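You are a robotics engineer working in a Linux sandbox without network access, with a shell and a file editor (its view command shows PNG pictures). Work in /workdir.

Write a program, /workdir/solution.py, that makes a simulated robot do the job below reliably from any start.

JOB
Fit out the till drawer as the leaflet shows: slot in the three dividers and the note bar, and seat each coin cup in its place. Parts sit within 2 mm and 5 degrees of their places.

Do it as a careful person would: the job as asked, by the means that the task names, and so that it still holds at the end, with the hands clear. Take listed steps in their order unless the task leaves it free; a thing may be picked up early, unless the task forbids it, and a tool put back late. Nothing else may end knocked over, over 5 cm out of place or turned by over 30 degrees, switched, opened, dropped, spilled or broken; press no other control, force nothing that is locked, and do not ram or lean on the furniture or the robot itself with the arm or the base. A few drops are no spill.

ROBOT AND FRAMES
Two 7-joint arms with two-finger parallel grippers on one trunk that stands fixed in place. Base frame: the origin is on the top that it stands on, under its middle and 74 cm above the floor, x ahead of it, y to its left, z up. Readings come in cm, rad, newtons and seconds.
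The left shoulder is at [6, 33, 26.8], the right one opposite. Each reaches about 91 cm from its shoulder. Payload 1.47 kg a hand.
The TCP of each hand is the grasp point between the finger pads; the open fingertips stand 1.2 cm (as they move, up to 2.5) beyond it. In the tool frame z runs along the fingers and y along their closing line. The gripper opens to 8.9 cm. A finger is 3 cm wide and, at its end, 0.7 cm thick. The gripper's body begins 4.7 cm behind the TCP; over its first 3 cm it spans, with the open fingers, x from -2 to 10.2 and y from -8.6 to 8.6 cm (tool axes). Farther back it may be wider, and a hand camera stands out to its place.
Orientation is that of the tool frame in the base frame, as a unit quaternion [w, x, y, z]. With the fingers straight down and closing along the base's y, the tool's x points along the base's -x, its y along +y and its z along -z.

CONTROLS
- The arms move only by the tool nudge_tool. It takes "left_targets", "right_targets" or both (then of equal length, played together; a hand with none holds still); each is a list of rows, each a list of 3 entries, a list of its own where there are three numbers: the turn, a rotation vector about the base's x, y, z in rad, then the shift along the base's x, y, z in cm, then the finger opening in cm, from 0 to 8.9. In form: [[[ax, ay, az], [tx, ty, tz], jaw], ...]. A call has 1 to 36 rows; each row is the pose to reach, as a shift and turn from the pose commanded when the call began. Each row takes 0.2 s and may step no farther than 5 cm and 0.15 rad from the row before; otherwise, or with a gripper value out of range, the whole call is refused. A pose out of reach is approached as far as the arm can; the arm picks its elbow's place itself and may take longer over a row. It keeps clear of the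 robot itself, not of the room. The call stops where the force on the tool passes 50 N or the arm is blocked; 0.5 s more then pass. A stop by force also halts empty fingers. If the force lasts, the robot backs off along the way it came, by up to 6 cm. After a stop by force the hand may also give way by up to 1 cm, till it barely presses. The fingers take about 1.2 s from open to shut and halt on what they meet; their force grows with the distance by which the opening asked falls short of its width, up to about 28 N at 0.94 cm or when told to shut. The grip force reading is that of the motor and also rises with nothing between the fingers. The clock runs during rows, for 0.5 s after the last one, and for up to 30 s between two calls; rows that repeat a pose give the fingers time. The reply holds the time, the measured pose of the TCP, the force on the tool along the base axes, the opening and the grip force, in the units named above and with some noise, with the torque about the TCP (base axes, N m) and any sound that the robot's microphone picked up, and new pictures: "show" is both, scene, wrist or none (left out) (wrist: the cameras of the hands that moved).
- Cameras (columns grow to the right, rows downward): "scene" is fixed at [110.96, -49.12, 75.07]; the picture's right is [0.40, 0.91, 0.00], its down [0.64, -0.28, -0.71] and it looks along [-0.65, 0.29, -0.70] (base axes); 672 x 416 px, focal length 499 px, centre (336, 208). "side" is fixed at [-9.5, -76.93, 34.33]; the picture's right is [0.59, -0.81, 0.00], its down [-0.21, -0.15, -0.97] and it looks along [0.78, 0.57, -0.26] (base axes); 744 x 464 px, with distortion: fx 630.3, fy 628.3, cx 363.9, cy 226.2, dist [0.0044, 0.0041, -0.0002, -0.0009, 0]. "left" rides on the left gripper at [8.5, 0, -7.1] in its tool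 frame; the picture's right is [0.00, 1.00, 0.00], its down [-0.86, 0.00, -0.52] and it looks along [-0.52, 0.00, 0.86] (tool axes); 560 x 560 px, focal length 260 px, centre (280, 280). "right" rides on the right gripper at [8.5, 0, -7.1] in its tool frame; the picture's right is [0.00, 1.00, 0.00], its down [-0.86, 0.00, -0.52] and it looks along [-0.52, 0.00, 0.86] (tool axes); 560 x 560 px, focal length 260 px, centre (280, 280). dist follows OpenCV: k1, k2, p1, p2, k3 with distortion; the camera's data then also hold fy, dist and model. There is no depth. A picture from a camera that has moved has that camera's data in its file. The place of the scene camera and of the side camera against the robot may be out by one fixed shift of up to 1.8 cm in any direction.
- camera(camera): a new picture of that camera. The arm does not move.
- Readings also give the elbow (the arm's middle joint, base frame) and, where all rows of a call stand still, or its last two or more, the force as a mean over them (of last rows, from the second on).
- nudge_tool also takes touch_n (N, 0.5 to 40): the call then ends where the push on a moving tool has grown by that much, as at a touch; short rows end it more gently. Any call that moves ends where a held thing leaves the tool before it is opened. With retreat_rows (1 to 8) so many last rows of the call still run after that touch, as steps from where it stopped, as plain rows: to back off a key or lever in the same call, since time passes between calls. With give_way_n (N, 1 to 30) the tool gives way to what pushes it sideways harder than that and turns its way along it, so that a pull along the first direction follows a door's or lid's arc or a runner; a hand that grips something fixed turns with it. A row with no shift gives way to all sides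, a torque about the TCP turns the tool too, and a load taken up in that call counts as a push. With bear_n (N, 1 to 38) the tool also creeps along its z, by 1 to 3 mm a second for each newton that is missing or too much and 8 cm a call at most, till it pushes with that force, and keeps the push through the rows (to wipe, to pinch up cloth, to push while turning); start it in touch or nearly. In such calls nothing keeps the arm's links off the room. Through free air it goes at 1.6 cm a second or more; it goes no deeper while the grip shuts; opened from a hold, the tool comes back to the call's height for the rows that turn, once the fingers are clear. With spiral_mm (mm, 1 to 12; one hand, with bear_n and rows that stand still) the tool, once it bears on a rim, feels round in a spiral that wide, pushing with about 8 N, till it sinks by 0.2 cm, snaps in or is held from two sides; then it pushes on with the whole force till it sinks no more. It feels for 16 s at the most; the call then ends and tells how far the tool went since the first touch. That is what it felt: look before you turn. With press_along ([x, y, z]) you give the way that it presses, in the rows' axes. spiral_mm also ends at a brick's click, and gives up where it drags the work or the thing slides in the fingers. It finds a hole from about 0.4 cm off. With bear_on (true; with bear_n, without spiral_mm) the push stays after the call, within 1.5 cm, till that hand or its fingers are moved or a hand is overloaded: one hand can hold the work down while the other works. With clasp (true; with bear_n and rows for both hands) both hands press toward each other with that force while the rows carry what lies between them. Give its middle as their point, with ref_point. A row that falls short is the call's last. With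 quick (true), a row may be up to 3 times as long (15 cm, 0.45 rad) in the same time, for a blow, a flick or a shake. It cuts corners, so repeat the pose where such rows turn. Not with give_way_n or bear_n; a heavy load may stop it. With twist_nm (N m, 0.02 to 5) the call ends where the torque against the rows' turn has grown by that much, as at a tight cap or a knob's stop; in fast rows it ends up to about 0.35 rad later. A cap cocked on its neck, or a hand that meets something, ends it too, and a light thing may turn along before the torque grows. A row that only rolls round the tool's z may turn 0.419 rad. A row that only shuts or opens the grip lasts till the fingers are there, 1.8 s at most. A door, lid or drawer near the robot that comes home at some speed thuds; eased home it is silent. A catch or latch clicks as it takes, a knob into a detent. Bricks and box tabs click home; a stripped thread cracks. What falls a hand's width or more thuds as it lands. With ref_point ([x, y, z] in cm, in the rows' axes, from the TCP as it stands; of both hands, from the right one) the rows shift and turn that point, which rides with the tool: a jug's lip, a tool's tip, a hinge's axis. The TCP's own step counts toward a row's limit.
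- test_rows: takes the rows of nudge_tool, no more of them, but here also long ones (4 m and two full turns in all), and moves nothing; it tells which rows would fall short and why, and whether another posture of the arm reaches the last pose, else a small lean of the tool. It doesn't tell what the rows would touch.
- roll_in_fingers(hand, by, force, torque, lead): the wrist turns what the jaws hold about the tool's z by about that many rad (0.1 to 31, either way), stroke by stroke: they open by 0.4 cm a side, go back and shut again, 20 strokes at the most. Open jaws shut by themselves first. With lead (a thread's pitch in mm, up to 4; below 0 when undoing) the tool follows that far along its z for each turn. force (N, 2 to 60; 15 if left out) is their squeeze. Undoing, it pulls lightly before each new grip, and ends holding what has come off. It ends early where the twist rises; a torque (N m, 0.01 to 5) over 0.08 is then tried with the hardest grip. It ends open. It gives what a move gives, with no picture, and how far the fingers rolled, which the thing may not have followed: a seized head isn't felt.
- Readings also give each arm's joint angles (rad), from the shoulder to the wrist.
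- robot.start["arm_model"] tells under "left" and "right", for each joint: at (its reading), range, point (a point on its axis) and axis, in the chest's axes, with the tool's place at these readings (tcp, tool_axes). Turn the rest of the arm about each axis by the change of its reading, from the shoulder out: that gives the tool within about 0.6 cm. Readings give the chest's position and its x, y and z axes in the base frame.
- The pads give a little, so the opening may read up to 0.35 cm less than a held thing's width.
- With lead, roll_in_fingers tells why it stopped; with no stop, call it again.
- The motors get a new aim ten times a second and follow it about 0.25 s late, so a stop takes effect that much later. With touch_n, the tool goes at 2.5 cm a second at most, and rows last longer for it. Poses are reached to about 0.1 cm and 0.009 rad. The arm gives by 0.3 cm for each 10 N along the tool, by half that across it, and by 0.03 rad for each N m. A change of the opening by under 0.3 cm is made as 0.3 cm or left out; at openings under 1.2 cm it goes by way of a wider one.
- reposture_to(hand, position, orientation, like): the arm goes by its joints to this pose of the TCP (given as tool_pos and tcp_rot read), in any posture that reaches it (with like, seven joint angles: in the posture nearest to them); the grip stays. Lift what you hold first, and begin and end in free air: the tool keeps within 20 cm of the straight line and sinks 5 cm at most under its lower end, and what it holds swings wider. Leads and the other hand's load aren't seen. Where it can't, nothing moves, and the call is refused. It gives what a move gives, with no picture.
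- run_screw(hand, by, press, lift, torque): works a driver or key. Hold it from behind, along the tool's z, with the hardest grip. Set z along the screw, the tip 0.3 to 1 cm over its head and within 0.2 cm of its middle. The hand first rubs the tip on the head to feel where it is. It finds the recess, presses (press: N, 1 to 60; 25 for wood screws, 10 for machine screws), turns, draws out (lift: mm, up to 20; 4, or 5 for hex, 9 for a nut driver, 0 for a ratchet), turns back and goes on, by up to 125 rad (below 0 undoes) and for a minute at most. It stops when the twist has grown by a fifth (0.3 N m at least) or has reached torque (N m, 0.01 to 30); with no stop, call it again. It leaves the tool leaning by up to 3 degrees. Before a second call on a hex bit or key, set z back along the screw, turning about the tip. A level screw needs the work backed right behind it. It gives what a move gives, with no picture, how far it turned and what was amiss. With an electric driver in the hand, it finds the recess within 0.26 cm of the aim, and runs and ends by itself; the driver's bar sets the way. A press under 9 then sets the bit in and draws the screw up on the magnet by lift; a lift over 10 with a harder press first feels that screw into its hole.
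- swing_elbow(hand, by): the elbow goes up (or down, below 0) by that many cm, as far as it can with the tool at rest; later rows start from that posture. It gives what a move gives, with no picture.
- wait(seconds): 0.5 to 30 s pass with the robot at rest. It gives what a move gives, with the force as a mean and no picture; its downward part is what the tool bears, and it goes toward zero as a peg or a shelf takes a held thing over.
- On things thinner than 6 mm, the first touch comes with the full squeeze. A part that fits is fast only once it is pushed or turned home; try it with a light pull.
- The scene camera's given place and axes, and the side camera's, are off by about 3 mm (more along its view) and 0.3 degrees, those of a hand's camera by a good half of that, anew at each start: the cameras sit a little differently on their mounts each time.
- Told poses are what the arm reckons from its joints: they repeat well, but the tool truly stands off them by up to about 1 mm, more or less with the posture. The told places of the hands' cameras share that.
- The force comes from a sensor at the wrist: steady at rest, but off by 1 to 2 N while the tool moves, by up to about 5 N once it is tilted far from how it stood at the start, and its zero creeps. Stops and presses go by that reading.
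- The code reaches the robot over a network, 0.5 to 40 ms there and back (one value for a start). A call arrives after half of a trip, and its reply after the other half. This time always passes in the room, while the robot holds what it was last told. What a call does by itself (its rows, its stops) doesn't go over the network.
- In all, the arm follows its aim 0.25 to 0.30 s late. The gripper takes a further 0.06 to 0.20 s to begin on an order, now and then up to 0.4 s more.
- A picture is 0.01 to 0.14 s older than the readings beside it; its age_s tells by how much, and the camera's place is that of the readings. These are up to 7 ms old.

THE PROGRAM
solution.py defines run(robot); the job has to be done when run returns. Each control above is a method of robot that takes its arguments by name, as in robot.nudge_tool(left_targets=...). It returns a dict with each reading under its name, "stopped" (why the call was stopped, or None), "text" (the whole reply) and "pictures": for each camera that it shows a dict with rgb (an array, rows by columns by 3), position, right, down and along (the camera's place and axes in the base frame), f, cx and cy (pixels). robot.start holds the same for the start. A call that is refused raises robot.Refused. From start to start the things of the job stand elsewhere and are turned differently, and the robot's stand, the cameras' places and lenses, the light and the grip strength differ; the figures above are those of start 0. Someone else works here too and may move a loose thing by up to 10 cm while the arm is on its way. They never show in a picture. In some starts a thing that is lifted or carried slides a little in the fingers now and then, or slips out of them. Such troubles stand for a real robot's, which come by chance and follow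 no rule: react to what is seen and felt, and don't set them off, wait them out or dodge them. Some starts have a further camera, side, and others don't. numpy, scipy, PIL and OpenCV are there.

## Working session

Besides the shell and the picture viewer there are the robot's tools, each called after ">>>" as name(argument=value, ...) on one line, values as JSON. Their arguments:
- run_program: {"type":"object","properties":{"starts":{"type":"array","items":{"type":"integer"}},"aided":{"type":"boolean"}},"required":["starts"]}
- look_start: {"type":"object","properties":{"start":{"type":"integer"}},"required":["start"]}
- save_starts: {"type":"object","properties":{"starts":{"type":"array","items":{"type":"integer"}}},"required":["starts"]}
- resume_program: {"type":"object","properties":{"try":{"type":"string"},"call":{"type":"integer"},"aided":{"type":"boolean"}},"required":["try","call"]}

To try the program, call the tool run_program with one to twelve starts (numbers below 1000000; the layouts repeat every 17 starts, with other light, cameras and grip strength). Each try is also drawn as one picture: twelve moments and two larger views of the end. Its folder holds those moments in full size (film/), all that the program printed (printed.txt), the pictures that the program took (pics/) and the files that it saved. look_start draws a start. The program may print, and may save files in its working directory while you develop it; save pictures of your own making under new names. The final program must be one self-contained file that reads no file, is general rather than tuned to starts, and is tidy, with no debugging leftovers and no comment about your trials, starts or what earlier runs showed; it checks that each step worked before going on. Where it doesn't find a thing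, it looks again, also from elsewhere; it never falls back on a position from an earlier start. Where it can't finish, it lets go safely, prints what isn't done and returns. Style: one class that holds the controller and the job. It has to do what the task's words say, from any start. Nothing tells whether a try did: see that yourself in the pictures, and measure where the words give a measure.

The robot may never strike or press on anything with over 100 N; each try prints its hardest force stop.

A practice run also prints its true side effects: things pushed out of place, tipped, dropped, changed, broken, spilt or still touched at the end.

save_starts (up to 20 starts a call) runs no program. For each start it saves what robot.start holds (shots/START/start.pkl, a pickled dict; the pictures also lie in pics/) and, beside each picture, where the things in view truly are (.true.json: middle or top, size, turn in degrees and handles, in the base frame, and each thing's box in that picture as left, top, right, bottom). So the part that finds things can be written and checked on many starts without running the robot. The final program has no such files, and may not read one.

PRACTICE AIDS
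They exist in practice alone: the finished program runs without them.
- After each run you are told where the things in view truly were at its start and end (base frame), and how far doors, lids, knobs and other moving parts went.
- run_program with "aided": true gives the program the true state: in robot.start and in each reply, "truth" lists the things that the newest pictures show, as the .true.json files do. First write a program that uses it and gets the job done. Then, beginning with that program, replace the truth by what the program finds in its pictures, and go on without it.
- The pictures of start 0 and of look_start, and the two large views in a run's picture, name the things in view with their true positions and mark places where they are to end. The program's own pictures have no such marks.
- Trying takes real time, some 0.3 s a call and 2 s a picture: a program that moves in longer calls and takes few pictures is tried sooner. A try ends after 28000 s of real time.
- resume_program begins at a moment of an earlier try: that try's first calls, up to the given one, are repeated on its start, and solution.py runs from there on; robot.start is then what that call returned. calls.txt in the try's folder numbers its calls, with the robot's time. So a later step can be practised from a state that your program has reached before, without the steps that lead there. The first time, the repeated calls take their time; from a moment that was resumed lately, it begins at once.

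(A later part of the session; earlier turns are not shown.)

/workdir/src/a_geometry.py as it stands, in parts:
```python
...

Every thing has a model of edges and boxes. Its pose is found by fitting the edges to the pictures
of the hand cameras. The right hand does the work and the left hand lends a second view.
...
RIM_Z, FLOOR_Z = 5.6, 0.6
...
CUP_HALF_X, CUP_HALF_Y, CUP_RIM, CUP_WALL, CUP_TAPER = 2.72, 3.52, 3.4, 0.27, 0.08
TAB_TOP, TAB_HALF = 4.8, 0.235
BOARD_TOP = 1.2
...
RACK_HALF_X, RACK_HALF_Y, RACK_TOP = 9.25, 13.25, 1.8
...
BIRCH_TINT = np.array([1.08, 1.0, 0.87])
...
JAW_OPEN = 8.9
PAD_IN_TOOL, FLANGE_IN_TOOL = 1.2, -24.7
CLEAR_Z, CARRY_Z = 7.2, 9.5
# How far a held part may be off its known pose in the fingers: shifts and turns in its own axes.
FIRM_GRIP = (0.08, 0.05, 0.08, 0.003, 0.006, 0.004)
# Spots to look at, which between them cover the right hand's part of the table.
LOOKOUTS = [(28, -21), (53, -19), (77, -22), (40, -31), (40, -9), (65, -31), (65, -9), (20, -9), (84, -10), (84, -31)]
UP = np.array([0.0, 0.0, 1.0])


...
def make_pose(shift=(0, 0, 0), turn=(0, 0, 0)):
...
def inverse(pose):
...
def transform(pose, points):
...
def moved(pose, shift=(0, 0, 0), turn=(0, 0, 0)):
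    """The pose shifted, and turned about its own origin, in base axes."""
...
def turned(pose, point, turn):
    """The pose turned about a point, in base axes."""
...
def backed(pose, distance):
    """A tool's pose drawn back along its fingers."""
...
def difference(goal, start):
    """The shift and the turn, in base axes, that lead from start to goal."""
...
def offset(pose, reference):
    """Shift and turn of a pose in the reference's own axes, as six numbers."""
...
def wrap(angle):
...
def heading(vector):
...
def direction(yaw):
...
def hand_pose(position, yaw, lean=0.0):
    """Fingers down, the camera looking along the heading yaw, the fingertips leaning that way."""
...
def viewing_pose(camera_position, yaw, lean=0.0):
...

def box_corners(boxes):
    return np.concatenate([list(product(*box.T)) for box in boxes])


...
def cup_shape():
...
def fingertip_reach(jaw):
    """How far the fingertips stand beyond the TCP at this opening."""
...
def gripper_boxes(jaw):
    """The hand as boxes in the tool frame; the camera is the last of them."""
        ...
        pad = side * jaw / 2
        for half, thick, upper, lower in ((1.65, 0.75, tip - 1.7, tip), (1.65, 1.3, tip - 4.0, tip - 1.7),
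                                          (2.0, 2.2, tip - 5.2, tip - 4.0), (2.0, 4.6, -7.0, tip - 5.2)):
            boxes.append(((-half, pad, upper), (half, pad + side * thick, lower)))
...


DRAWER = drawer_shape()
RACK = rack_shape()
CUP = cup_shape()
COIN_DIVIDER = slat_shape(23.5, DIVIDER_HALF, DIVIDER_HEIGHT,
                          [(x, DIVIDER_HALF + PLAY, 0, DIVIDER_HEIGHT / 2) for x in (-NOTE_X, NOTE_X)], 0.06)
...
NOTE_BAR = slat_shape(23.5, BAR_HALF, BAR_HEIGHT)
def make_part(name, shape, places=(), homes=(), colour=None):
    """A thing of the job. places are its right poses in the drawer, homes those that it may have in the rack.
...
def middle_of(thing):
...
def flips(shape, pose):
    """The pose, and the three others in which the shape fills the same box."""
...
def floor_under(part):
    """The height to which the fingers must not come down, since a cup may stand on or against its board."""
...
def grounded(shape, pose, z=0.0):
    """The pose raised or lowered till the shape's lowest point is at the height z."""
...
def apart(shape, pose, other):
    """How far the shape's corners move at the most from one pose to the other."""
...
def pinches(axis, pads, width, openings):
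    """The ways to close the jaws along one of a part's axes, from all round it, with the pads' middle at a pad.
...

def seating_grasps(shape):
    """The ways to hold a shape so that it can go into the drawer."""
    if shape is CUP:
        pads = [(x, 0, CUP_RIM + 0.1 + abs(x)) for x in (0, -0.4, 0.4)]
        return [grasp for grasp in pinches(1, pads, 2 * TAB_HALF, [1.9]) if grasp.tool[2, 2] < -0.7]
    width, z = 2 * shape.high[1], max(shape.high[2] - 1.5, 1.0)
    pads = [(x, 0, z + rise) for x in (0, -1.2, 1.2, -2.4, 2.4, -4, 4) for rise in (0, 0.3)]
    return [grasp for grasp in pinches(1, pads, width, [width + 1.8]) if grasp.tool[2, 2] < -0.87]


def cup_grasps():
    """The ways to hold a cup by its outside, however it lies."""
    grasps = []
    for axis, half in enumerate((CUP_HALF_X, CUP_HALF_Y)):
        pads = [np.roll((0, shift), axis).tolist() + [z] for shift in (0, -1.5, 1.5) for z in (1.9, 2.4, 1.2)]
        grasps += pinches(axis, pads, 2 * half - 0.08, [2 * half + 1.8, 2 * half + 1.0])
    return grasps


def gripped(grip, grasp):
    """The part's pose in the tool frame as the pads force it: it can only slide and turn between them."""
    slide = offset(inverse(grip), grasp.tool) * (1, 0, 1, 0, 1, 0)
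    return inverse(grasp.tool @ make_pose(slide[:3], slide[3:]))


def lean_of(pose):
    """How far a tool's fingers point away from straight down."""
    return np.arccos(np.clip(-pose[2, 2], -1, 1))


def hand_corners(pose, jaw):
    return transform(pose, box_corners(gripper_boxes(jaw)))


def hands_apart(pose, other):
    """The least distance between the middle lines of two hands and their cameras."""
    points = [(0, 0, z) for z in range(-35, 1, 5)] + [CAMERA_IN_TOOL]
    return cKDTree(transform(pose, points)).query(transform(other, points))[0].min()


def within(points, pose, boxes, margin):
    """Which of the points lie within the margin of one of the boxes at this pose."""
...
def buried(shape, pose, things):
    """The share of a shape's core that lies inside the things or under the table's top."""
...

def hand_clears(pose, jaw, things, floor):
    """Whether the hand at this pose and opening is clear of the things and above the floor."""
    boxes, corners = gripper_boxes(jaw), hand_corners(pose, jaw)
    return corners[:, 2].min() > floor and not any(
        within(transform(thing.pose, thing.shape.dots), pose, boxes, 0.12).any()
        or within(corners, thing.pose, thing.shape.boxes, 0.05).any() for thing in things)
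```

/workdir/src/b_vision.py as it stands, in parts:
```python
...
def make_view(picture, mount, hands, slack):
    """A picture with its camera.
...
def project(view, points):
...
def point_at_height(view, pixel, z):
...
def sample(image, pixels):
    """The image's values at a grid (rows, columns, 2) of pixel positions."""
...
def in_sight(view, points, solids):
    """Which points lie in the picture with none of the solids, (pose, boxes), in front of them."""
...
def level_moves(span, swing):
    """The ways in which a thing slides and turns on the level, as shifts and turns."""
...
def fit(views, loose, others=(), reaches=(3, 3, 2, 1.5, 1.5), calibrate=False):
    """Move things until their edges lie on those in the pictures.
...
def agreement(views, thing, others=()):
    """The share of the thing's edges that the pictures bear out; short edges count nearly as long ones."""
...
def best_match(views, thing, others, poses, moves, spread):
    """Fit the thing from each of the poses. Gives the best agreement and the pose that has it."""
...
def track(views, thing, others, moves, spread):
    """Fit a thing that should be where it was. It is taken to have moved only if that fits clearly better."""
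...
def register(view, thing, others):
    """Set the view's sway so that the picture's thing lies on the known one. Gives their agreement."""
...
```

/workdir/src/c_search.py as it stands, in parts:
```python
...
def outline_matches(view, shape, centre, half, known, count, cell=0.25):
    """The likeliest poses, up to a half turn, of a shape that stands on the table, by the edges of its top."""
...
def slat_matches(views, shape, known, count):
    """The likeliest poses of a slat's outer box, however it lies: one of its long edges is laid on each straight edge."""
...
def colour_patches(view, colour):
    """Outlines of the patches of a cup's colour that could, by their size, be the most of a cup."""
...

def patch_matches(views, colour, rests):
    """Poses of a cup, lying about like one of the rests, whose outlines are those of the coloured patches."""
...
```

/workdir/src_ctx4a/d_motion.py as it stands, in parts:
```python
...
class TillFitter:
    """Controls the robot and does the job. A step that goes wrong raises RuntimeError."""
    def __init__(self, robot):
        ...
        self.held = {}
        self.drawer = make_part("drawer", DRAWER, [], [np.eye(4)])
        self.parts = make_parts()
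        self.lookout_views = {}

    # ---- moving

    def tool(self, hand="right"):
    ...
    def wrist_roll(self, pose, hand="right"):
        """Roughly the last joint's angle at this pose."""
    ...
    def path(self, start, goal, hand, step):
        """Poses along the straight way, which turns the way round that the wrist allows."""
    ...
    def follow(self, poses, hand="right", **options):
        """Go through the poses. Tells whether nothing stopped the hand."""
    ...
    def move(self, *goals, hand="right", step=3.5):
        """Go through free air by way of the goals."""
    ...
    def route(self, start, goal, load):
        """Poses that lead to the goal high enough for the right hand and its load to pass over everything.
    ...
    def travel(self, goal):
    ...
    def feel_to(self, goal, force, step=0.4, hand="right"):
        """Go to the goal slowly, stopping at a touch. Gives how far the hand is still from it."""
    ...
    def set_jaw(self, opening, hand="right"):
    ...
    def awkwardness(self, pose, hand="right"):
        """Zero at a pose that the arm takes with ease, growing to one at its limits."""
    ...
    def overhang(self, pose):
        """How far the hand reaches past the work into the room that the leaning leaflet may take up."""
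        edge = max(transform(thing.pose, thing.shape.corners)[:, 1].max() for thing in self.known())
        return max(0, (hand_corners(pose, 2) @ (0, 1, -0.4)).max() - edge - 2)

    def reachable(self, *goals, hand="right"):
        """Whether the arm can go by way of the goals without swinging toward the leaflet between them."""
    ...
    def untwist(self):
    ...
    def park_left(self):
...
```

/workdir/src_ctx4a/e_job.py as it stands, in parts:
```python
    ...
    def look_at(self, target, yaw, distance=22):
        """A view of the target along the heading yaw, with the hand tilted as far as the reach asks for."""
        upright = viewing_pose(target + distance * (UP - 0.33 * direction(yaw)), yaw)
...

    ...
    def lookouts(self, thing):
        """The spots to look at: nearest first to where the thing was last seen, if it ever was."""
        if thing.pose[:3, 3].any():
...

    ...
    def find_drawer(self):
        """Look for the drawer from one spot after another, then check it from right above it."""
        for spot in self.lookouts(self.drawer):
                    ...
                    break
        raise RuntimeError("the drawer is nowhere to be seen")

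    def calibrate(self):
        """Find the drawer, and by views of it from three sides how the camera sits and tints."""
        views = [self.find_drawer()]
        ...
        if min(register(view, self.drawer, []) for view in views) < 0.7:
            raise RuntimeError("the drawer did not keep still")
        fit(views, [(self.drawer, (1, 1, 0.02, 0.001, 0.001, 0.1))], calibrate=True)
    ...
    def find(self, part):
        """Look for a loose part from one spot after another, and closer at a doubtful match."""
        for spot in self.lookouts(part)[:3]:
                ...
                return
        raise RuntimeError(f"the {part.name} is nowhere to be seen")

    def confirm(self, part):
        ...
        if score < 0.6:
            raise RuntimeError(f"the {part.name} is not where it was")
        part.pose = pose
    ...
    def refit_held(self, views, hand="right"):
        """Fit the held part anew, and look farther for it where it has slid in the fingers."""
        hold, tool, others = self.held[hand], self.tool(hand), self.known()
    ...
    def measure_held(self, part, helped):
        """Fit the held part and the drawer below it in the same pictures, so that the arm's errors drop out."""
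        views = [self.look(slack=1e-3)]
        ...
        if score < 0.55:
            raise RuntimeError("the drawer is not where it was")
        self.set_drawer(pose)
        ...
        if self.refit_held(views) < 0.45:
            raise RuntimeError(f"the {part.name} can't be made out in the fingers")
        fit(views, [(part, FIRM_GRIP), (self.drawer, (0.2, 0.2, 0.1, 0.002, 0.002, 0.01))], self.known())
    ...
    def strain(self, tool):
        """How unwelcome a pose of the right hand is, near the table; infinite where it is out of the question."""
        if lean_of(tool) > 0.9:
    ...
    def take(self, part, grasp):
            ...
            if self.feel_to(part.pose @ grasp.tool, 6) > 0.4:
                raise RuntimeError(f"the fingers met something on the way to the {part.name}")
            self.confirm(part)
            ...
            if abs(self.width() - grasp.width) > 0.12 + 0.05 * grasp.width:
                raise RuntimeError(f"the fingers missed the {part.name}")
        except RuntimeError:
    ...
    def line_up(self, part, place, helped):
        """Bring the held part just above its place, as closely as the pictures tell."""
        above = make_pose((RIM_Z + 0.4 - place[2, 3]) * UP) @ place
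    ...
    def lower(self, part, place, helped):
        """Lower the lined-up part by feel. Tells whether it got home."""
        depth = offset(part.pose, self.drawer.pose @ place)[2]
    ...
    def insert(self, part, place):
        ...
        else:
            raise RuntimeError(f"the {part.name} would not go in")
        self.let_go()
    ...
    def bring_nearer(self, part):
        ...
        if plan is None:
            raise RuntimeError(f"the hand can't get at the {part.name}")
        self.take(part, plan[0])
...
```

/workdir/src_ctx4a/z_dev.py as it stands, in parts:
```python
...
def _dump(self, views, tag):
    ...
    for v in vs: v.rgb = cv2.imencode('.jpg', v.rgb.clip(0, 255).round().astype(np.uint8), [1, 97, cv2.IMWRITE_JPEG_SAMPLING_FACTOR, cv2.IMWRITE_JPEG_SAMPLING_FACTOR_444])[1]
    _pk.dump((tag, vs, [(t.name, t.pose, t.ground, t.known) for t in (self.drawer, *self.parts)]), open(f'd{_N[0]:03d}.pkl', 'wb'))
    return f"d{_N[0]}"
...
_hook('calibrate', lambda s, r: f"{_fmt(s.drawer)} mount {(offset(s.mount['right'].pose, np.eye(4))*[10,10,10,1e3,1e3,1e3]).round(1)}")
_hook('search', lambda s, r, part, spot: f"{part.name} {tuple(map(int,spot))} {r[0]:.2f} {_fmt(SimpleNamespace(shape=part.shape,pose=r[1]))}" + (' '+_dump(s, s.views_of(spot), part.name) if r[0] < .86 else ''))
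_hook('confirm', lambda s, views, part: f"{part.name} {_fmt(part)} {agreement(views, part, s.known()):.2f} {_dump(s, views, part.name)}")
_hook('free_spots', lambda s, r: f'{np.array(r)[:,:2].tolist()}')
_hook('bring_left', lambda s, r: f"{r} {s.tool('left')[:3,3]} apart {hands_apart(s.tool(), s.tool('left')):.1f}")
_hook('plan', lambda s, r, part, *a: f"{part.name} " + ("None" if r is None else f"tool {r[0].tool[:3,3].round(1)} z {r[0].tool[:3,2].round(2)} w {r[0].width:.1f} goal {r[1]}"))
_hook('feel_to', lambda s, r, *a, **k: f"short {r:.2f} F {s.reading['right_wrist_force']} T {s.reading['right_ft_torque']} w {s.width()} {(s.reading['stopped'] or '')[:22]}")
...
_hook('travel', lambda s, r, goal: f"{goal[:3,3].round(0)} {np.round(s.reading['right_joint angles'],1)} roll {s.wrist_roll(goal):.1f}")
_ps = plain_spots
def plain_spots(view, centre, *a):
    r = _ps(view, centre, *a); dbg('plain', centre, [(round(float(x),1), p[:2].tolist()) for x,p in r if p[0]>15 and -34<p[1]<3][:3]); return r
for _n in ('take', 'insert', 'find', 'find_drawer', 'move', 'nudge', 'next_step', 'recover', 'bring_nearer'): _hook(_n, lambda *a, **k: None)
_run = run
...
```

View /workdir/v/b.jpg

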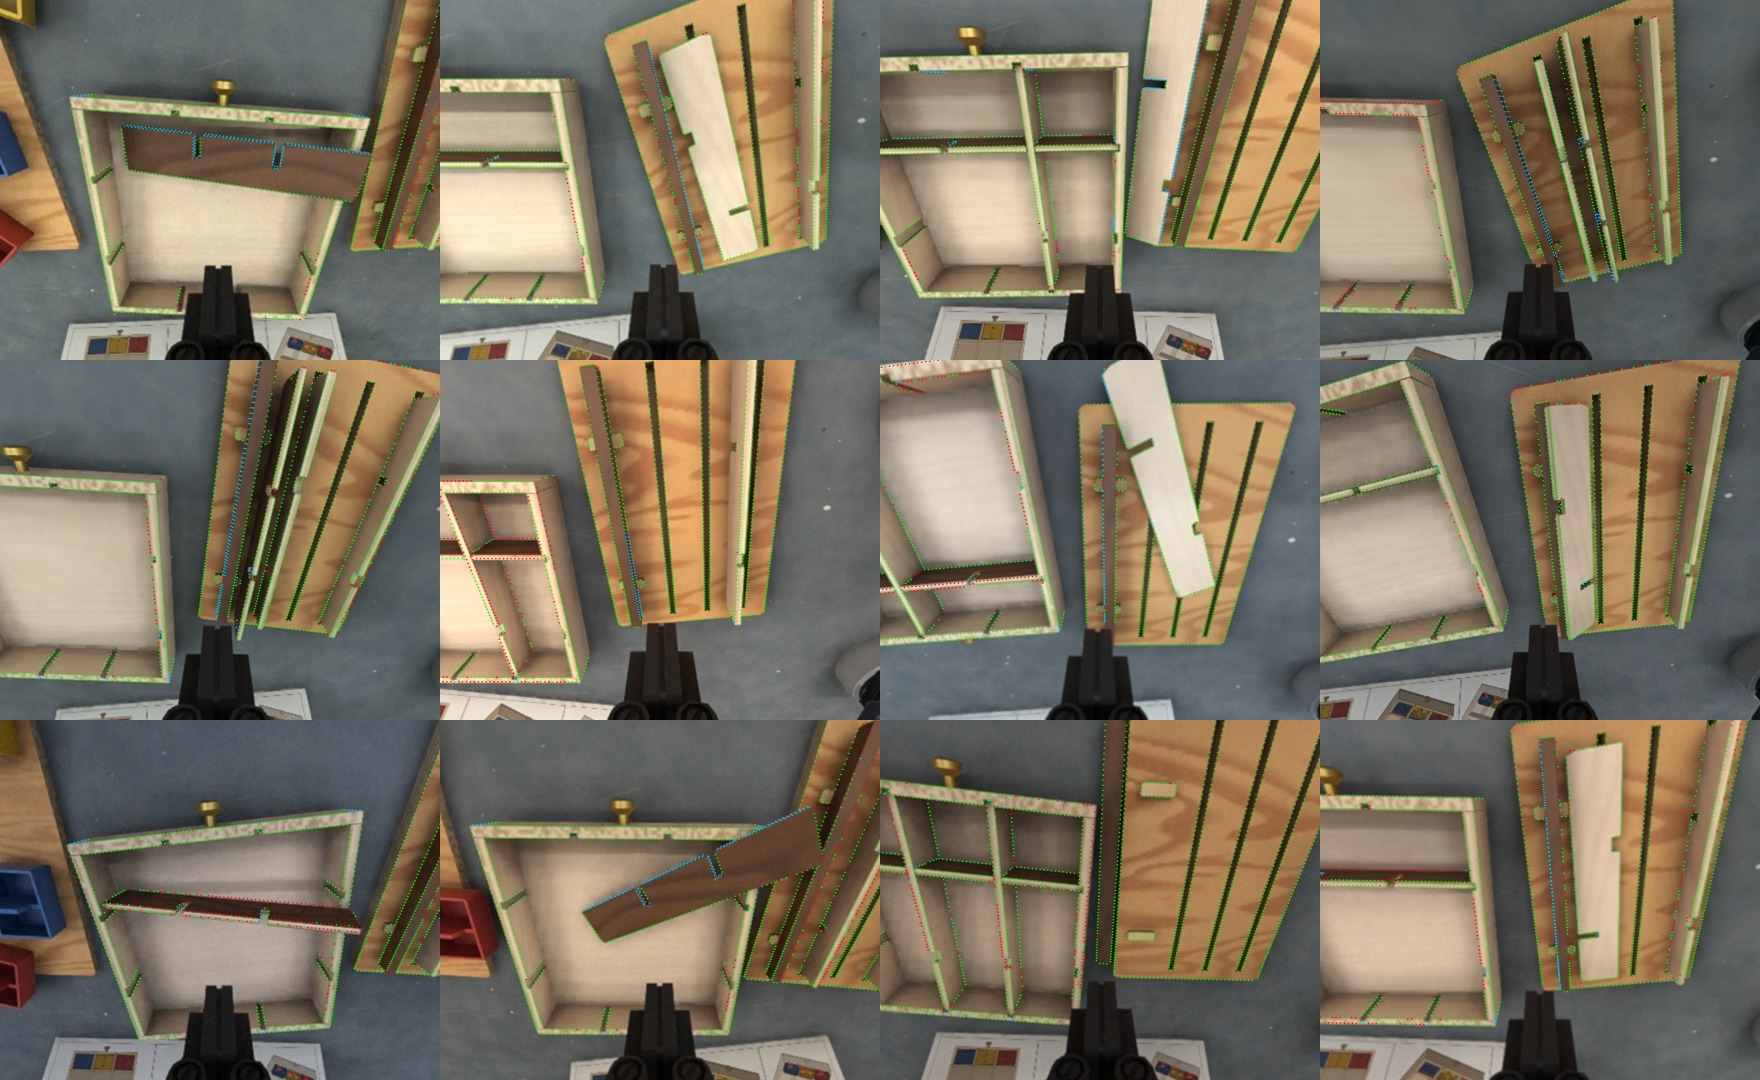

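```bash
cd /workdir; python - <<'EOF'
import pickle
d=pickle.load(open('shots/0/start.pkl','rb'))
for h in ('left','right'): print(h, d['arm_model'][h]['range'])
EOF
python - <<'EOF'
p='/workdir/src/a_geometry.py'; s=open(p).read()
a=s.index("def seating_grasps("); b=s.index("def gripped(")
s=s[:a]+'''def seating_grasps(shape):
    """The ways to hold a shape so that it can go into the drawer, the deepest first."""
    if shape is CUP:
        pads = [(x, 0, z + abs(x)) for z in (CUP_RIM - 0.7, CUP_RIM + 0.1) for x in (0, -0.4, 0.4)]
        return [grasp for grasp in pinches(1, pads, 2 * TAB_HALF, [1.9]) if grasp.tool[2, 2] < -0.7]
    width, z = 2 * shape.high[1], max(shape.high[2] - 1.5, 1.0)
    pads = [(x, 0, z + rise) for x in (0, -1.2, 1.2, -2.4, 2.4, -4, 4) for rise in (0, 0.3)]
    return [grasp for grasp in pinches(1, pads, width, [width + 1.8]) if grasp.tool[2, 2] < -0.87]


def cup_grasps():
    """The ways to hold a cup by its outside, however it lies."""
    grasps = []
    for axis, half in enumerate((CUP_HALF_X, CUP_HALF_Y)):
        pads = [np.roll((0, shift), axis).tolist() + [z] for shift in (0, -1.5, 1.5) for z in (1.9, 2.4, 1.2)]
        grasps += pinches(axis, pads, 2 * half - 0.08, [2 * half + 1.8, 2 * half + 1.0])
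    return grasps


def slat_grasps(shape, leans=(0, -0.2, 0.2)):
    """The ways to hold a slat anywhere along it, however it lies: by its faces, or by its edges, also askew."""
    by_faces = [(roll, depth, 0.1 * rank) for roll in (-np.pi / 2, np.pi / 2)
                for rank, depth in enumerate(np.array([2.7, 1.5, 1.1]).clip(0, shape.high[2] - 0.2) - shape.middle[2])]
    by_edges = [(roll + skew, abs(np.cos(skew)) * shape.high[1] + abs(np.sin(skew)) * shape.middle[2] + beyond,
                 0.3 + 4 * abs(skew) + 0.5 * rank) for roll, skew in product((0, np.pi), (0, -0.25, 0.25, -0.5, 0.5))
                for rank, beyond in enumerate((0.7, -0.1, -0.22))]
    along, grasps = np.eye(3)[0], []
    for (roll, depth, cost), lean, side in product(by_faces + by_edges, leans, (1, -1)):
        inward = np.array([0, np.cos(roll), np.sin(roll)])
        closing, fingers = side * np.cross(along, inward), np.cos(lean) * inward + np.sin(lean) * along
        width = 2 * np.abs(closing) @ (shape.high - shape.middle)
        for x, room in product(np.linspace(-10.5, 10.5, 15), (1.6, 0.8)):
            tool = make_pose(shape.middle + x * along + (depth - FINGER_HALF * abs(lean)) * inward)
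            tool[:3, :3] = np.stack([np.cross(closing, fingers), closing, fingers], 1)
            grasps.append(SimpleNamespace(tool=backed(tool, fingertip_reach(width)), width=width, opening=width + room,
                                          cost=cost + 0.1 * abs(x) + 4 * abs(lean) - room))
    return grasps


def end_grasps(shape, end):
    """The two ways to hold one end of a slat with the fingers along it."""
    width, pad = 2 * shape.high[1], (end * (shape.high[0] - 1.5), 0, shape.middle[2])
    return [grasp for grasp in pinches(1, [pad], width, [width + 3]) if end * grasp.tool[0, 2] < -0.999]


def offered(shape, end, roll):
    """The pose in which a slat changes hands: one end is raised toward the left arm, and it is rolled from upright."""
    pose = make_pose(HANDOVER, 1.9 * UP) @ make_pose(turn=(0, -0.6, 0)) @ make_pose(turn=(roll, 0, 0))
    return pose @ make_pose(turn=(end < 0) * np.pi * UP) @ make_pose(-shape.middle)


'''+s[b:]
s=s.replace("PAD_IN_TOOL, FLANGE_IN_TOOL = 1.2, -24.7\n","PAD_IN_TOOL, FLANGE_IN_TOOL, FINGER_HALF = 1.2, -24.7, 1.65\n")
s=s.replace("CLEAR_Z, CARRY_Z = 7.2, 9.5\n","CLEAR_Z, CARRY_Z = 7.2, 9.5\nHANDOVER = (38, -17, 21)\n")
s=s.replace("""((1.65, 0.75, tip - 1.7, tip), (1.65, 1.3, tip - 4.0, tip - 1.7),
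                                          (2.0,""","""((FINGER_HALF, 0.75, tip - 1.7, tip), (FINGER_HALF, 1.3, tip - 4.0, tip - 1.7),
                                          (2.0,""")
s=s.replace('''def hand_clears(pose, jaw, things, floor):
    """Whether the hand at this pose and opening is clear of the things and above the floor."""
    boxes, corners = gripper_boxes(jaw), hand_corners(pose, jaw)
    return corners[:, 2].min() > floor and not any(
        within(transform(thing.pose, thing.shape.dots), pose, boxes, 0.12).any()
        or within(corners, thing.pose, thing.shape.boxes, 0.05).any() for thing in things)
''','''def rested(shape, pose, things):
    """The pose raised by the little that it may have been seen too low, till it lies on the things or the table."""
    for rise in np.arange(0, 0.31, 0.03):
        dots = transform(moved(pose, rise * UP), shape.dots)
        if dots[:, 2].min() > 0 and not any(within(dots, t.pose, t.shape.boxes, -0.01).any() for t in things):
            return moved(pose, rise * UP)
    return pose


def hand_clears(pose, jaw, things, floor=0.0, margin=0.12):
    """Whether the hand at this pose and opening is clear of the things and above the floor."""
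    boxes, corners = gripper_boxes(jaw), hand_corners(pose, jaw)
    return corners[:, 2].min() > floor + margin and not any(
        within(corners, thing.pose, thing.shape.boxes, margin).any()
        or within(transform(thing.pose, thing.shape.dots), pose, boxes, margin).any() for thing in things)
''')
s=s.replace('''def box_corners(boxes):
    return np.concatenate([list(product(*box.T)) for box in boxes])
''','''def box_corners(boxes):
    return boxes[:, list(product((0, 1), repeat=3)), (0, 1, 2)].reshape(-1, 3)
''')
s=s.replace("CUP = cup_shape()\n","CUP = cup_shape()\n")
open(p,'w').write(s)

p='/workdir/src/d_motion.py'; s=open(p).read()
s=s.replace('''        self.drawer = make_part("drawer", DRAWER, [], [np.eye(4)])
''','''        self.drawer, self.rack = make_part("drawer", DRAWER), make_part("rack", RACK)
''')
s=s.replace('''        self.lookout_views = {}

    # ---- moving''','''        self.lookout_views = {}
        self.calibrated = False

    # ---- moving''')
s=s.replace('''        edge = max(transform(thing.pose, thing.shape.corners)[:, 1].max() for thing in self.known())
''','''        edge = max(transform(thing.pose, thing.shape.corners)[:, 1].max() for thing in (self.drawer, *self.known()))
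''')
open(p,'w').write(s)

p='/workdir/src/c_search.py'; s=open(p).read()
old=s[s.index("def patch_matches("):]
s=s.replace(old,'''def cup_rests(tilts, heights):
    """Poses of a cup's middle when it is tipped by each of the tilts, to all sides, over ground of each height."""
    turns = [tilt * direction(yaw) for tilt in tilts for yaw in np.arange(8 if tilt else 1) * np.pi / 4]
    return [grounded(CUP, make_pose(turn=turn), height) @ make_pose(CUP.middle) for turn in turns for height in heights]


def patch_matches(views, colour, rests, freedom):
    """Poses of a cup whose outlines are those of the coloured patches, within freedom of one of the rests."""
    ways = np.array([(np.cos(a), np.sin(a)) for a in np.arange(0, 2 * np.pi, np.pi / 16)])
    corners = np.unique(CUP.edges.reshape(-1, 3), axis=0)
    patches = [colour_patches(view, colour) for view in views]
    for patch in sum(patches, []):
        extents = patch.pixels @ ways.T
        beyond = patch.pixels[extents.argmax(axis=0)] + 3 * ways
        patch.extent = extents.max(axis=0) + 1
        patch.whole = in_sight(patch.view, np.array([point_at_height(patch.view, p, CUP_RIM) for p in beyond]), ())
    matches = []
    for group in product(*(found or [None] for found in patches)):
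        group = [patch for patch in group if patch]
        if not group or np.ptp([patch.spot for patch in group], axis=0).max() > 5:
            continue

        def misses(change, start):
            points = transform(moved(start, change[:3], change[3:]), corners - CUP.middle)
            gaps = [(project(p.view, points) @ ways.T).max(axis=0) - p.extent for p in group]
            gaps = [np.where(p.whole, gap, np.minimum(gap, 0)) for p, gap in zip(group, gaps)]
            return np.concatenate([*gaps, change / (3, 3, 5 * freedom, freedom, freedom, 3)])

        spot = np.mean([patch.spot for patch in group], axis=0) * (1, 1, 0)
        for rest, yaw in product(rests, np.arange(4) * np.pi / 4):
            start = moved(rest, spot - rest[:3, 3] * (1, 1, 0)) @ make_pose(turn=yaw * UP)
            result = least_squares(misses, np.zeros(6), loss="soft_l1", ftol=1e-3, max_nfev=25, args=(start,))
            matches.append((result.cost / len(group), moved(start, result.x[:3], result.x[3:]) @ make_pose(-CUP.middle)))
    poses = []
    for _, pose in sorted(matches, key=lambda match: match[0]):
        if all(cKDTree(transform(other, corners)).query(transform(pose, corners))[0].max() > 0.4 for other in poses):
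            poses.append(pose)
    return poses


''')
open(p,'w').write(s)
EOF
cat > src/e_look.py <<'EOF'
    # ---- looking

    def look(self, hand="right", slack=0.04):
        picture = self.robot.camera(camera=hand)["pictures"][hand]
        hands = [(self.tool(h), gripper_boxes(self.width(h))[:-1 if h == hand else None]) for h in self.shoulder]
        return make_view(picture, self.mount[hand], hands, slack)

    def known(self, but=None):
        return [thing for thing in (self.drawer, self.rack, *self.parts) if thing.known and thing is not but]

    def look_at(self, target, yaw, distance=22):
        """A view of the target along the heading yaw, with the hand tilted as far as the reach asks for."""
        upright = viewing_pose(target + distance * (UP - 0.33 * direction(yaw)), yaw)
        axis = direction(heading(target - self.shoulder["right"]) - np.pi / 2)
        tilt = min(np.arange(-3, 8) / 10,
                   key=lambda tilt: abs(tilt) + self.awkwardness(turned(upright, target, tilt * axis)))
        self.travel(turned(upright, target, tilt * axis))
        return self.look()

    def views_of(self, spot, count=2):
        """Two or three views of a spot on the table from different sides. They are kept till something is moved."""
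        yaws = np.arange(1, count + 1) * np.pi / 2
        for yaw in sorted(yaws, key=lambda yaw: abs(wrap(yaw - self.yaw(self.tool())))):
            if (spot, yaw) not in self.lookout_views:
                self.lookout_views[spot, yaw] = self.look_at(np.array([*spot, 4.0]), yaw)
        return [self.lookout_views[spot, yaw] for yaw in yaws]

    def lookouts(self, thing):
        """The spots to look at: nearest first to where the thing was last seen, if it ever was."""
        if thing.pose[:3, 3].any():
            return sorted(LOOKOUTS, key=lambda spot: np.linalg.norm(middle_of(thing)[:2] - spot))
        first = LOOKOUTS[1 if thing.shape is DRAWER else 2 if thing.shape is CUP else 0]
        return sorted(LOOKOUTS, key=lambda spot: spot != first)

    def set_drawer(self, pose):
        self.drawer.pose = pose
        for part in self.parts:
            if part.seat is not None:
                part.pose = pose @ part.seat

    def match_drawer(self, view, poses):
        """Take the drawer to be where it fits the view best, starting from the poses. Gives the agreement."""
        best = (0.0, self.drawer.pose)
        for pose in poses:
            self.set_drawer(make_pose((*pose[:2, 3], 0), heading(pose[:3, 0]) * UP))
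            match = best_match([view], self.drawer, self.known(), [self.drawer.pose], level_moves(0.7, 0.03),
                               (0.3, 0.3, 0.2, 0.003, 0.003, 0.03))
            best = max(best, match, key=lambda match: match[0])
        self.set_drawer(best[1])
        return best[0]

    def find_drawer(self):
        """Look for the drawer from one spot after another, then check it from right above it."""
        before = self.drawer.pose
        for spot in self.lookouts(self.drawer):
            target = np.array([*spot, RIM_Z])
            for yaw in (np.pi, np.pi, 1.5 * np.pi):
                view = self.look_at(target, yaw, 27)
                found = outline_matches(view, DRAWER, target, 20, [], 2)
                poses = [pose @ make_pose(turn=quarter * np.pi / 2 * UP) for pose in found for quarter in range(4)]
                if self.match_drawer(view, poses) > 0.68 and np.linalg.norm((middle_of(self.drawer) - target)[:2]) < 7:
                    self.drawer.known = True
                    return view
                self.set_drawer(before)
                target = found[0][:3, 3] + RIM_Z * UP
                if np.linalg.norm(target[:2] - spot) > 16:
                    break
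        raise RuntimeError("the drawer is nowhere to be seen")

    def calibrate(self):
        """Find the drawer, and by views of it from three sides how the camera sits and tints."""
        views = [self.find_drawer()]
        views += [self.look_at(middle_of(self.drawer), yaw, 25) for yaw in (1.5 * np.pi, 0.5 * np.pi)]
        self.set_drawer(make_pose((*self.drawer.pose[:2, 3], 0), heading(self.drawer.pose[:3, 0]) * UP))
        if min(register(view, self.drawer, []) for view in views) < 0.7:
            raise RuntimeError("the drawer did not keep still")
        fit(views, [(self.drawer, (1, 1, 0.02, 0.001, 0.001, 0.1))], calibrate=True)
        floor = transform(self.drawer.pose, list(product(range(-6, 7), range(-6, 7), [FLOOR_Z])))
        tint = np.median(sample(views[0].rgb, project(views[0], floor)[None])[0], axis=0)
        self.mount["right"].gain = BIRCH_TINT * tint[1] / tint
        self.calibrated = True

    def find_rack(self):
        """Look for the rack from one spot after another, and for the slats that stand in it."""
        options = level_moves(0.6, 0.03), (0.3, 0.3, 0.05, 0.003, 0.003, 0.03)
        for spot in self.lookouts(self.rack):
            views = self.views_of(spot)
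            poses = [pose @ make_pose(turn=turn * UP) for view in views
                     for pose in outline_matches(view, RACK, spot, 14, self.known(), 2) for turn in (0, np.pi)]
            score, pose = best_match(views, self.rack, self.known(), poses, *options)
            if score > 0.5:
                break
        else:
            raise RuntimeError("the rack is nowhere to be seen")
        self.rack.pose, self.rack.known = pose, True
        for part in self.parts:
            if not part.known:
                score, found = best_match(views, part, self.known(), [pose @ home for home in part.homes],
                                          level_moves(0.3, 0.01), (0.3, 0.1, 0.1, 0.02, 0.005, 0.01))
                if score > 0.8 and buried(part.shape, found, self.known(self.rack)) < 0.15:
                    part.pose, part.known = found, True
        self.rack.pose = best_match(views, self.rack, self.known(), [pose, pose @ make_pose(turn=np.pi * UP)], *options)[1]

    def search_slat(self, part, spot):
        """The agreement and pose of the best match near the spot for a slat that may lie in any way."""
        views, known = self.views_of(spot, 3), self.known()
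        poses = [flip for pose in slat_matches(views, part.shape, known, 4) for flip in flips(part.shape, pose)]
        score, pose = best_match(views, part, known, poses, level_moves(0.25, 0.01), (0.3, 0.2, 0.2, 0.05, 0.01, 0.01))
        if part.shape is NOTE_BAR:
            pose = max(flips(NOTE_BAR, pose), key=lambda flip: flip[2, 2])
        return score, rested(part.shape, pose, known)

    def search_cup(self, part, spot):
        """The agreement and pose of the best match for a cup near the spot: standing, or else lying in any way."""
        views, known = self.views_of(spot), self.known()
        options = level_moves(0.5, 0.1), (0.3, 0.3, 0.2, 0.05, 0.05, 0.05)
        rests = cup_rests([0], (0, FLOOR_Z, BOARD_TOP, RACK_TOP)) + cup_rests([0.29], [0])
        score, pose = best_match(views, part, known, patch_matches(views, part.colour, rests, 0.01)[:6], *options)
        if score == 0:
            return score, pose
        poses = [rest @ make_pose(turn=heading(pose[:3, 0]) * UP) @ make_pose(-CUP.middle) for rest in rests]
        poses = [moved(p, (transform(pose, CUP_RIM * UP) - transform(p, CUP_RIM * UP)) * (1, 1, 0)) for p in poses]
        score, pose = best_match(views, part, known, [pose, *poses], *options)
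        if score < 0.82:
            views = self.views_of(spot, 3)
            poses = patch_matches(views, part.colour, cup_rests((0, 0.7, np.pi / 2, 2.7), [RACK_TOP]), 0.5)
            score, pose = best_match(views, part, known, [pose, *poses[:24]], *options)
        return score, pose

    def find(self, part):
        """Look for a loose part from one spot after another, and closer at a doubtful match."""
        search = self.search_cup if part.shape is CUP else self.search_slat
        for spot in self.lookouts(part):
            score, pose = search(part, spot)
            if 0.55 < score < 0.86:
                closer = search(part, tuple(transform(pose, part.shape.middle)[:2].round()))
                score, pose = max(closer, (score - 0.08, pose), key=lambda match: match[0])
            if score > 0.76:
                part.pose, part.known = pose, True
                return
        raise RuntimeError(f"the {part.name} is nowhere to be seen")

    def confirm(self, part):
        """Refine a part's pose in a new view, and make sure that it is still there."""
        views = [self.look(slack=1e-3)]
        if self.held:
            score = self.refit_held(views, *self.held)
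        else:
            tilt = 0.015 if part.shape is CUP else 0.004
            spread = (0.2, 0.2, 0.08, 0.015, tilt, 0.03) if part.pose[2, 2] > 0.7 else (0.2, 0.08, 0.2, 0.015, 0.03, tilt)
            score, pose = track(views, part, self.known(), level_moves(0.6, 0.05), spread)
            part.pose = pose if score > 0.55 else part.pose
        if score < 0.55:
            raise RuntimeError(f"the {part.name} is not where it was")
        return views

    def refit_held(self, views, hand="right"):
        """Fit the held part anew, and look farther for it where it has slid in the fingers."""
        hold, tool, others = self.held[hand], self.tool(hand), self.known()
        part, pad = hold.part, transform(tool, (0, 0, PAD_IN_TOOL))
        slides = np.array([(*tool[:3, 0] * 0.6, 0, 0, 0), (*tool[:3, 2] * 0.6, 0, 0, 0), (0, 0, 0, *tool[:3, 1] * 0.07)])
        part.pose = tool @ hold.first_grip
        score, pose = track(views, part, others, slides, FIRM_GRIP)
        if score < 0.65:
            starts = [moved(turned(part.pose, pad, pitch * tool[:3, 1]), -sag * UP)
                      for pitch, sag in product(np.arange(-4, 5) * 0.13, (0, 1, 2))]
            slid = best_match(views, part, others, starts, slides, np.multiply(FIRM_GRIP, (3, 1, 3, 1, 5, 1)))
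            score, pose = slid if slid[0] > score + 0.15 else (score, pose)
        if apart(part.shape, pose, part.pose) > 0.3:
            hold.first_grip = gripped(inverse(tool) @ pose, hold.grasp)
        part.pose, hold.grip = pose, inverse(tool) @ pose
        return score

    def track_drawer(self, views):
        score, pose = track(views, self.drawer, self.known(), level_moves(0.7, 0.03), DRAWER_PLAY)
        if score < 0.55:
            raise RuntimeError("the drawer is not where it was")
        self.set_drawer(pose)

    def measure_held(self, part, helped):
        """Fit the held part and the drawer below it in the same pictures, so that the arm's errors drop out."""
        views = [self.look(slack=1e-3)]
        self.track_drawer(views)
        if helped:
            views.append(self.look("left", slack=0.3))
            if register(views[1], self.drawer, self.known()) < 0.6:
                views.pop()
        if self.refit_held(views) < 0.45:
            raise RuntimeError(f"the {part.name} can't be made out in the fingers")
        fit(views, [(part, FIRM_GRIP), (self.drawer, DRAWER_PLAY)], self.known())
        self.set_drawer(self.drawer.pose)
        self.held["right"].grip = inverse(self.tool()) @ part.pose
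        return views

    def seat_error(self, views, part):
        """How far the views show a seated part to be off its place; infinite if they don't show it there."""
        score, pose = track(views, part, self.known(), level_moves(0.5, 0.03), (0.1, 0.1, 0.2, 0.01, 0.01, 0.01))
        return apart(part.shape, pose, part.pose) if score > 0.5 else np.inf

    def check_seats(self, parts):
        """Make sure that the parts sit in their places: those that no view bears out count as loose again."""
        for yaw in (None, np.pi, 1.5 * np.pi, 0.5 * np.pi):
            views = [self.look() if yaw is None else self.look_at(middle_of(self.drawer), yaw)]
            self.track_drawer(views)
            parts = [part for part in parts if self.seat_error(views, part) > 0.25]
            if not parts:
                return
        for part in parts:
            part.seat, part.known = None, False
        raise RuntimeError(f"the {parts[0].name} does not sit in its place")

EOF
git rm -q --cached x 2>/dev/null; rm src/e_job.py
cat > src/f_job.py <<'EOF'
    # ---- planning

    def free_places(self, part):
        taken = [middle_of(other) for other in self.parts if other.seat is not None]
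        poses = [self.drawer.pose @ place for place in part.places]
        return [pose for pose in poses if all(np.linalg.norm(transform(pose, part.shape.middle) - m) > 1 for m in taken)]

    def resting_places(self, part):
        """Sets of poses in which to leave a cup on the empty rack: upright, nearly so, or at least not upside down."""
        if not self.rack.known:
            self.find_rack()
        spots = transform(self.rack.pose, [(-1, y, RACK_TOP) for y in (-7, 0, 7)])
        cups = [middle_of(other) for other in self.known(part) if other.shape is CUP]
        spot = min(spots, key=lambda spot: sum(np.linalg.norm(spot - middle) < 10 for middle in cups) +
                   1 / np.linalg.norm(spot - self.shoulder["right"]))
        return [[grounded(CUP, make_pose(spot, yaw * UP) @ make_pose(turn=tilt * direction(side)), spot[2])
                 for yaw, side in product(np.arange(8) * np.pi / 4, np.arange(4 if tilt else 1) * np.pi / 2)]
                for tilt in (0, 0.3, np.pi / 2)]

    def strain(self, tool):
        """How unwelcome a pose of the right hand is, near the table; infinite where it is out of the question."""
        if lean_of(tool) > 0.9:
            return np.inf
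        worst = max(self.awkwardness(pose) for pose in (tool, backed(tool, 5)))
        return 2 * lean_of(tool) + 3 * worst ** 2 + self.overhang(tool) if worst < 1 else np.inf

    def takes(self, part, grasps, others):
        """The grasps, with their costs, by which the hand gets at the part among the others; the easiest first."""
        takes = [(grasp.cost + self.strain(part.pose @ grasp.tool), grasp) for grasp in grasps]
        return ((cost, grasp) for cost, grasp in sorted(takes, key=lambda take: take[0]) if np.isfinite(cost) and all(
            hand_clears(backed(part.pose @ grasp.tool, back), grasp.opening, [*others, part], floor_under(part))
            for back in (0, 1.5, 3)))

    def puts(self, part, takes, goals, margin):
        """The grasps and goals with which the hand can set the part down and let go; the easiest first."""
        puts = [(cost + self.strain(goal @ grasp.tool), grasp, goal) for cost, grasp in takes for goal in goals]
        return ((grasp, goal) for cost, grasp, goal in sorted(puts, key=lambda put: put[0]) if np.isfinite(cost) and all(
            hand_clears(moved(goal @ grasp.tool, rise * UP), grasp.width + 1.2, self.known(part), margin=margin)
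            for rise in (0, 1.5, 3)))

    def plan(self, part, grasps, goals):
        """The easiest grasp by which the hand can take the part and bring it to one of the goals, if there is any."""
        takes = islice(self.takes(part, grasps, self.known(part)), 120)
        for grasp, goal in islice(self.puts(part, takes, goals, 0.12), 15):
            take, load = part.pose @ grasp.tool, transform(inverse(grasp.tool), part.shape.corners)
            if self.reachable(backed(take, 7), take, *self.route(take, goal @ grasp.tool, load)):
                return grasp
        return None

    def open_goals(self, goals):
        """Those of the goals that suit the way in which the right hand now holds its part; the easiest first."""
        hold = self.held["right"]
        grasp = SimpleNamespace(tool=inverse(hold.grip), width=hold.width)
        return (goal for _, goal in self.puts(hold.part, [(0, grasp)], goals, -0.05))

    def choose(self, goals):
        """The easiest of the goals to which the right hand can bring its part, if there is any."""
        hold = self.held["right"]
        load = transform(hold.grip, hold.part.shape.corners)
        for goal in islice(self.open_goals(goals), 10):
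            if self.reachable(*self.route(self.aim["right"], goal @ inverse(hold.grip), load)):
                return goal
        return None

    # ---- taking and letting go

    def grip(self, part, grasp, hand="right"):
        """Bring the open fingers round the part, look at it on the way and between them, and close them."""
        self.lookout_views = {}
        self.confirm(part)
        self.move(backed(part.pose @ grasp.tool, 6), hand=hand)
        try:
            if self.feel_to(part.pose @ grasp.tool, 6, hand=hand) > 0.4:
                raise RuntimeError(f"the fingers met something on the way to the {part.name}")
            self.confirm(part)
            self.set_jaw(0, hand)
            if abs(self.width(hand) - grasp.width) > 0.12 + 0.05 * grasp.width:
                raise RuntimeError(f"the fingers missed the {part.name}")
        except RuntimeError:
            self.set_jaw(grasp.opening, hand)
            self.move(backed(self.aim[hand], 6), hand=hand, step=1)
            raise
        grip = gripped(inverse(self.tool(hand)) @ part.pose, grasp)
        self.held[hand] = SimpleNamespace(part=part, grasp=grasp, width=self.width(hand), grip=grip, first_grip=grip)

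    def take(self, part, grasp):
        self.jaw["right"] = grasp.opening
        self.travel(backed(part.pose @ grasp.tool, 7))
        self.grip(part, grasp)
        self.move(moved(self.aim["right"], 2 * UP), step=0.5)

    def let_go(self, hand="right"):
        """Open the fingers and draw them away: upward, or backward from a part that the other hand holds."""
        self.set_jaw(min(self.held.pop(hand).width + 1.2, JAW_OPEN), hand)
        self.move(backed(self.aim[hand], 8) if self.held else moved(self.aim[hand], 4 * UP), hand=hand, step=1)
        self.lookout_views = {}

    def set_down(self, part, goal):
        """Lower the held part onto what lies under the goal and let go of it."""
        self.travel(moved(goal, 5 * UP) @ inverse(self.held["right"].grip))
        self.refit_held([self.look(slack=1e-3)])
        self.feel_to(moved(goal, -0.4 * UP) @ inverse(self.held["right"].grip), 6)
        self.let_go()
        part.known = False

    def drag(self, part):
        """Slide a part that lies too close to other things, with the fingertips on it, to where there is room."""
        others, along = self.known(part), direction(heading(part.pose[:3, 0]))
        across, middle = np.cross(UP, along), middle_of(part)
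        grasps = cup_grasps() if part.shape is CUP else slat_grasps(part.shape, [0])[::2]
        top = middle + np.min((part.shape.high - part.shape.middle) / (np.abs(part.pose[2, :3]) + 1e-6)) * UP
        shifts = [x * along + y * across for x, y in product((0, -3, 3, -6, 6, -9, 9), (0, -1, 1, -2, 2, -3.5, 3.5))]
        options = []
        for shift in sorted(shifts, key=np.linalg.norm)[1:]:
            way, trial = np.linspace(0 * shift, shift, 7), copy(part)
            trial.pose = moved(part.pose, shift)
            dots = np.concatenate([transform(part.pose, part.shape.dots) + step + 0.2 * UP for step in way[1:]])
            if dots[:, 1].min() < TABLE_EDGE or any(within(dots, t.pose, t.shape.boxes, -0.1).any() for t in others):
                continue
            tools = [hand_pose(top + (x * along + fingertip_reach(0) * UP), heading(along) + quarter * np.pi / 2)
                     for x in (0, -2, 2, -4, 4) for quarter in (0, 2, 1, 3)]
            tools = (tool for tool in tools if self.strain(tool) + self.strain(moved(tool, shift)) < 3
                     and all(hand_clears(moved(tool, step), 0, others) for step in way))
            tool = next(tools, None)
            if tool is not None:
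                options.append((tool, shift))
                if any(self.takes(trial, grasps, others)):
                    break
        else:
            options.sort(key=lambda option: abs(np.linalg.norm(option[1]) - 4) < 2)
        if not options:
            raise RuntimeError(f"the hand can't get at the {part.name}")
        tool, shift = options[-1]
        self.jaw["right"] = 0
        self.travel(backed(tool, 5))
        self.lookout_views, part.known = {}, False
        self.feel_to(backed(tool, -0.6), 5)
        self.follow(self.path(self.aim["right"], moved(self.aim["right"], shift), "right", 0.4), bear_n=5)
        self.move(backed(self.aim["right"], 5), step=1)

    # ---- changing the grip on a slat

    def upright_roll(self, tool, grip):
        """The left wrist's roll from this pose that best brings the held slat's top up, after how well it does."""
        angles = np.arange(-2.6, 2.6, 0.05) - self.wrist_roll(tool, "left")
        return max(((tool @ make_pose(turn=angle * UP) @ grip)[2, 2] - 0.01 * abs(angle), angle) for angle in angles)

    def hand_to_left(self):
        """Hold out the slat, and let the left hand take it by one end."""
        hold = self.held["right"]
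        part, tool = hold.part, inverse(hold.grip)
        options = []
        for end, roll in product((1, -1), np.arange(16) * np.pi / 8):
            pose = offered(part.shape, end, roll)
            for grasp in end_grasps(part.shape, end):
                left = pose @ grasp.tool
                crowding = max(0, 11 - np.linalg.norm((grasp.tool - tool)[:3, 3]))
                cost = self.strain(pose @ tool) + 3 * self.awkwardness(left, "left") ** 2 + crowding
                options.append((cost - 5 * self.upright_roll(left, inverse(grasp.tool))[0], pose, grasp))
        for _, pose, grasp in sorted(options, key=lambda option: option[0])[:8]:
            if self.reachable(moved(self.aim["right"], 8 * UP), pose @ tool):
                self.travel(pose @ tool)
                if self.reachable(backed(pose @ grasp.tool, 9), backed(pose @ grasp.tool, -0.5), hand="left"):
                    self.jaw["left"] = grasp.opening
                    self.move(backed(pose @ grasp.tool, 9), hand="left")
                    self.grip(part, grasp, "left")
                    self.let_go()
                    return
        raise RuntimeError(f"the hands can't meet to turn the {part.name}")

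    def take_from_left(self):
        """Let the left hand turn its slat upright, and take that from above."""
        hold, start = self.held["left"], self.aim["left"]
        angle = self.upright_roll(start, hold.grip)[1]
        self.move(*(start @ make_pose(turn=share * angle * UP) for share in (0.25, 0.5, 0.75, 1)), hand="left")
        grasp = self.plan(hold.part, seating_grasps(hold.part.shape), self.free_places(hold.part))
        if grasp is None:
            raise RuntimeError(f"the right hand can't get at the {hold.part.name} in the left one")
        self.jaw["right"] = grasp.opening
        self.move(backed(hold.part.pose @ grasp.tool, 7))
        self.grip(hold.part, grasp)
        self.let_go("left")
        self.park_left()

    # ---- seating

    def line_up(self, part, place, helped):
        """Bring the held part just above its place, as closely as the pictures tell."""
        above = make_pose((RIM_Z + 0.4 - place[2, 3]) * UP) @ place
        for _ in range(4):
            self.measure_held(part, helped)
            if not list(self.open_goals([self.drawer.pose @ place])):
                raise RuntimeError(f"the {part.name} has slid too far in the fingers")
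            goal = self.drawer.pose @ above @ inverse(self.held["right"].grip)
            shift, turn = difference(goal, self.aim["right"])
            self.feel_to(goal, 6, step=0.5)
            if np.linalg.norm(shift) < 0.15 and np.linalg.norm(turn) < 0.012:
                return

    def lower(self, part, place, helped):
        """Lower the lined-up part by feel. Tells whether it got home."""
        depth = offset(part.pose, self.drawer.pose @ place)[2]
        for force, most in ((6, 1.3), (6, 6), (10, 6), (14, 6)):
            self.feel_to(moved(self.aim["right"], -min(depth + 0.4, most) * UP), force)
            self.measure_held(part, helped)
            before, error = depth, offset(part.pose, self.drawer.pose @ place)
            depth = error[2]
            if depth < 0.15:
                return True
            if depth > before - 0.15 or abs(error[4]) * part.shape.high[0] > 0.3:
                break
        return False

    def insert(self, part, goal):
        place = inverse(self.drawer.pose) @ goal
        self.travel(moved(goal, (CARRY_Z - place[2, 3]) * UP) @ inverse(self.held["right"].grip))
        helped = part.shape is not CUP and self.bring_left()
        for _ in range(4):
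            self.line_up(part, place, helped)
            if self.lower(part, place, helped):
                break
            self.move(moved(self.aim["right"], (RIM_Z + 1 - part.pose[2, 3]) * UP), step=0.5)
        else:
            raise RuntimeError(f"the {part.name} would not go in")
        part.seat = place
        self.let_go()
        self.set_drawer(self.drawer.pose)
        if helped:
            self.park_left()
        self.check_seats([part])

    # ---- the job

    def pick(self, due):
        """Take one of the parts that are due: so that it can be seated, or else in any way; or else make room."""
        for part in due:
            grasp = self.plan(part, seating_grasps(part.shape), self.free_places(part))
            if grasp:
                return self.take(part, grasp)
        for part in due:
            if part.shape is CUP:
                grasps = cup_grasps() + seating_grasps(CUP)
                plans = (self.plan(part, grasps, goals) for goals in self.resting_places(part))
            else:
                plans = [self.plan(part, slat_grasps(part.shape), [moved(part.pose, 6 * UP)])]
            for grasp in filter(None, plans):
                return self.take(part, grasp)
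        return self.drag(due[0])

    def deliver(self):
        """Seat the part in the right hand, or else see to a better grip on it."""
        hold = self.held["right"]
        goal = self.choose(self.free_places(hold.part)) if abs(inverse(hold.grip)[0, 3]) < 5.5 else None
        if goal is not None:
            return self.insert(hold.part, goal)
        if hold.part.shape is not CUP:
            return self.hand_to_left()
        for goal in map(self.choose, self.resting_places(hold.part)):
            if goal is not None:
                return self.set_down(hold.part, goal)
        raise RuntimeError(f"the {hold.part.name} can't be set down from this grip")

    def next_step(self):
        """Do the next thing that the state of the work asks for. Tells whether the job is finished."""
        loose = [part for part in self.parts if part.seat is None]
        unknown = [part for part in loose if not part.known and (part.shape is CUP) == (loose[0].shape is CUP)]
        if "left" in self.held:
            self.take_from_left()
        elif not self.calibrated:
            self.make_room()
            self.calibrate()
        elif not self.drawer.known:
            self.find_drawer()
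        elif self.held:
            self.deliver()
        elif not loose:
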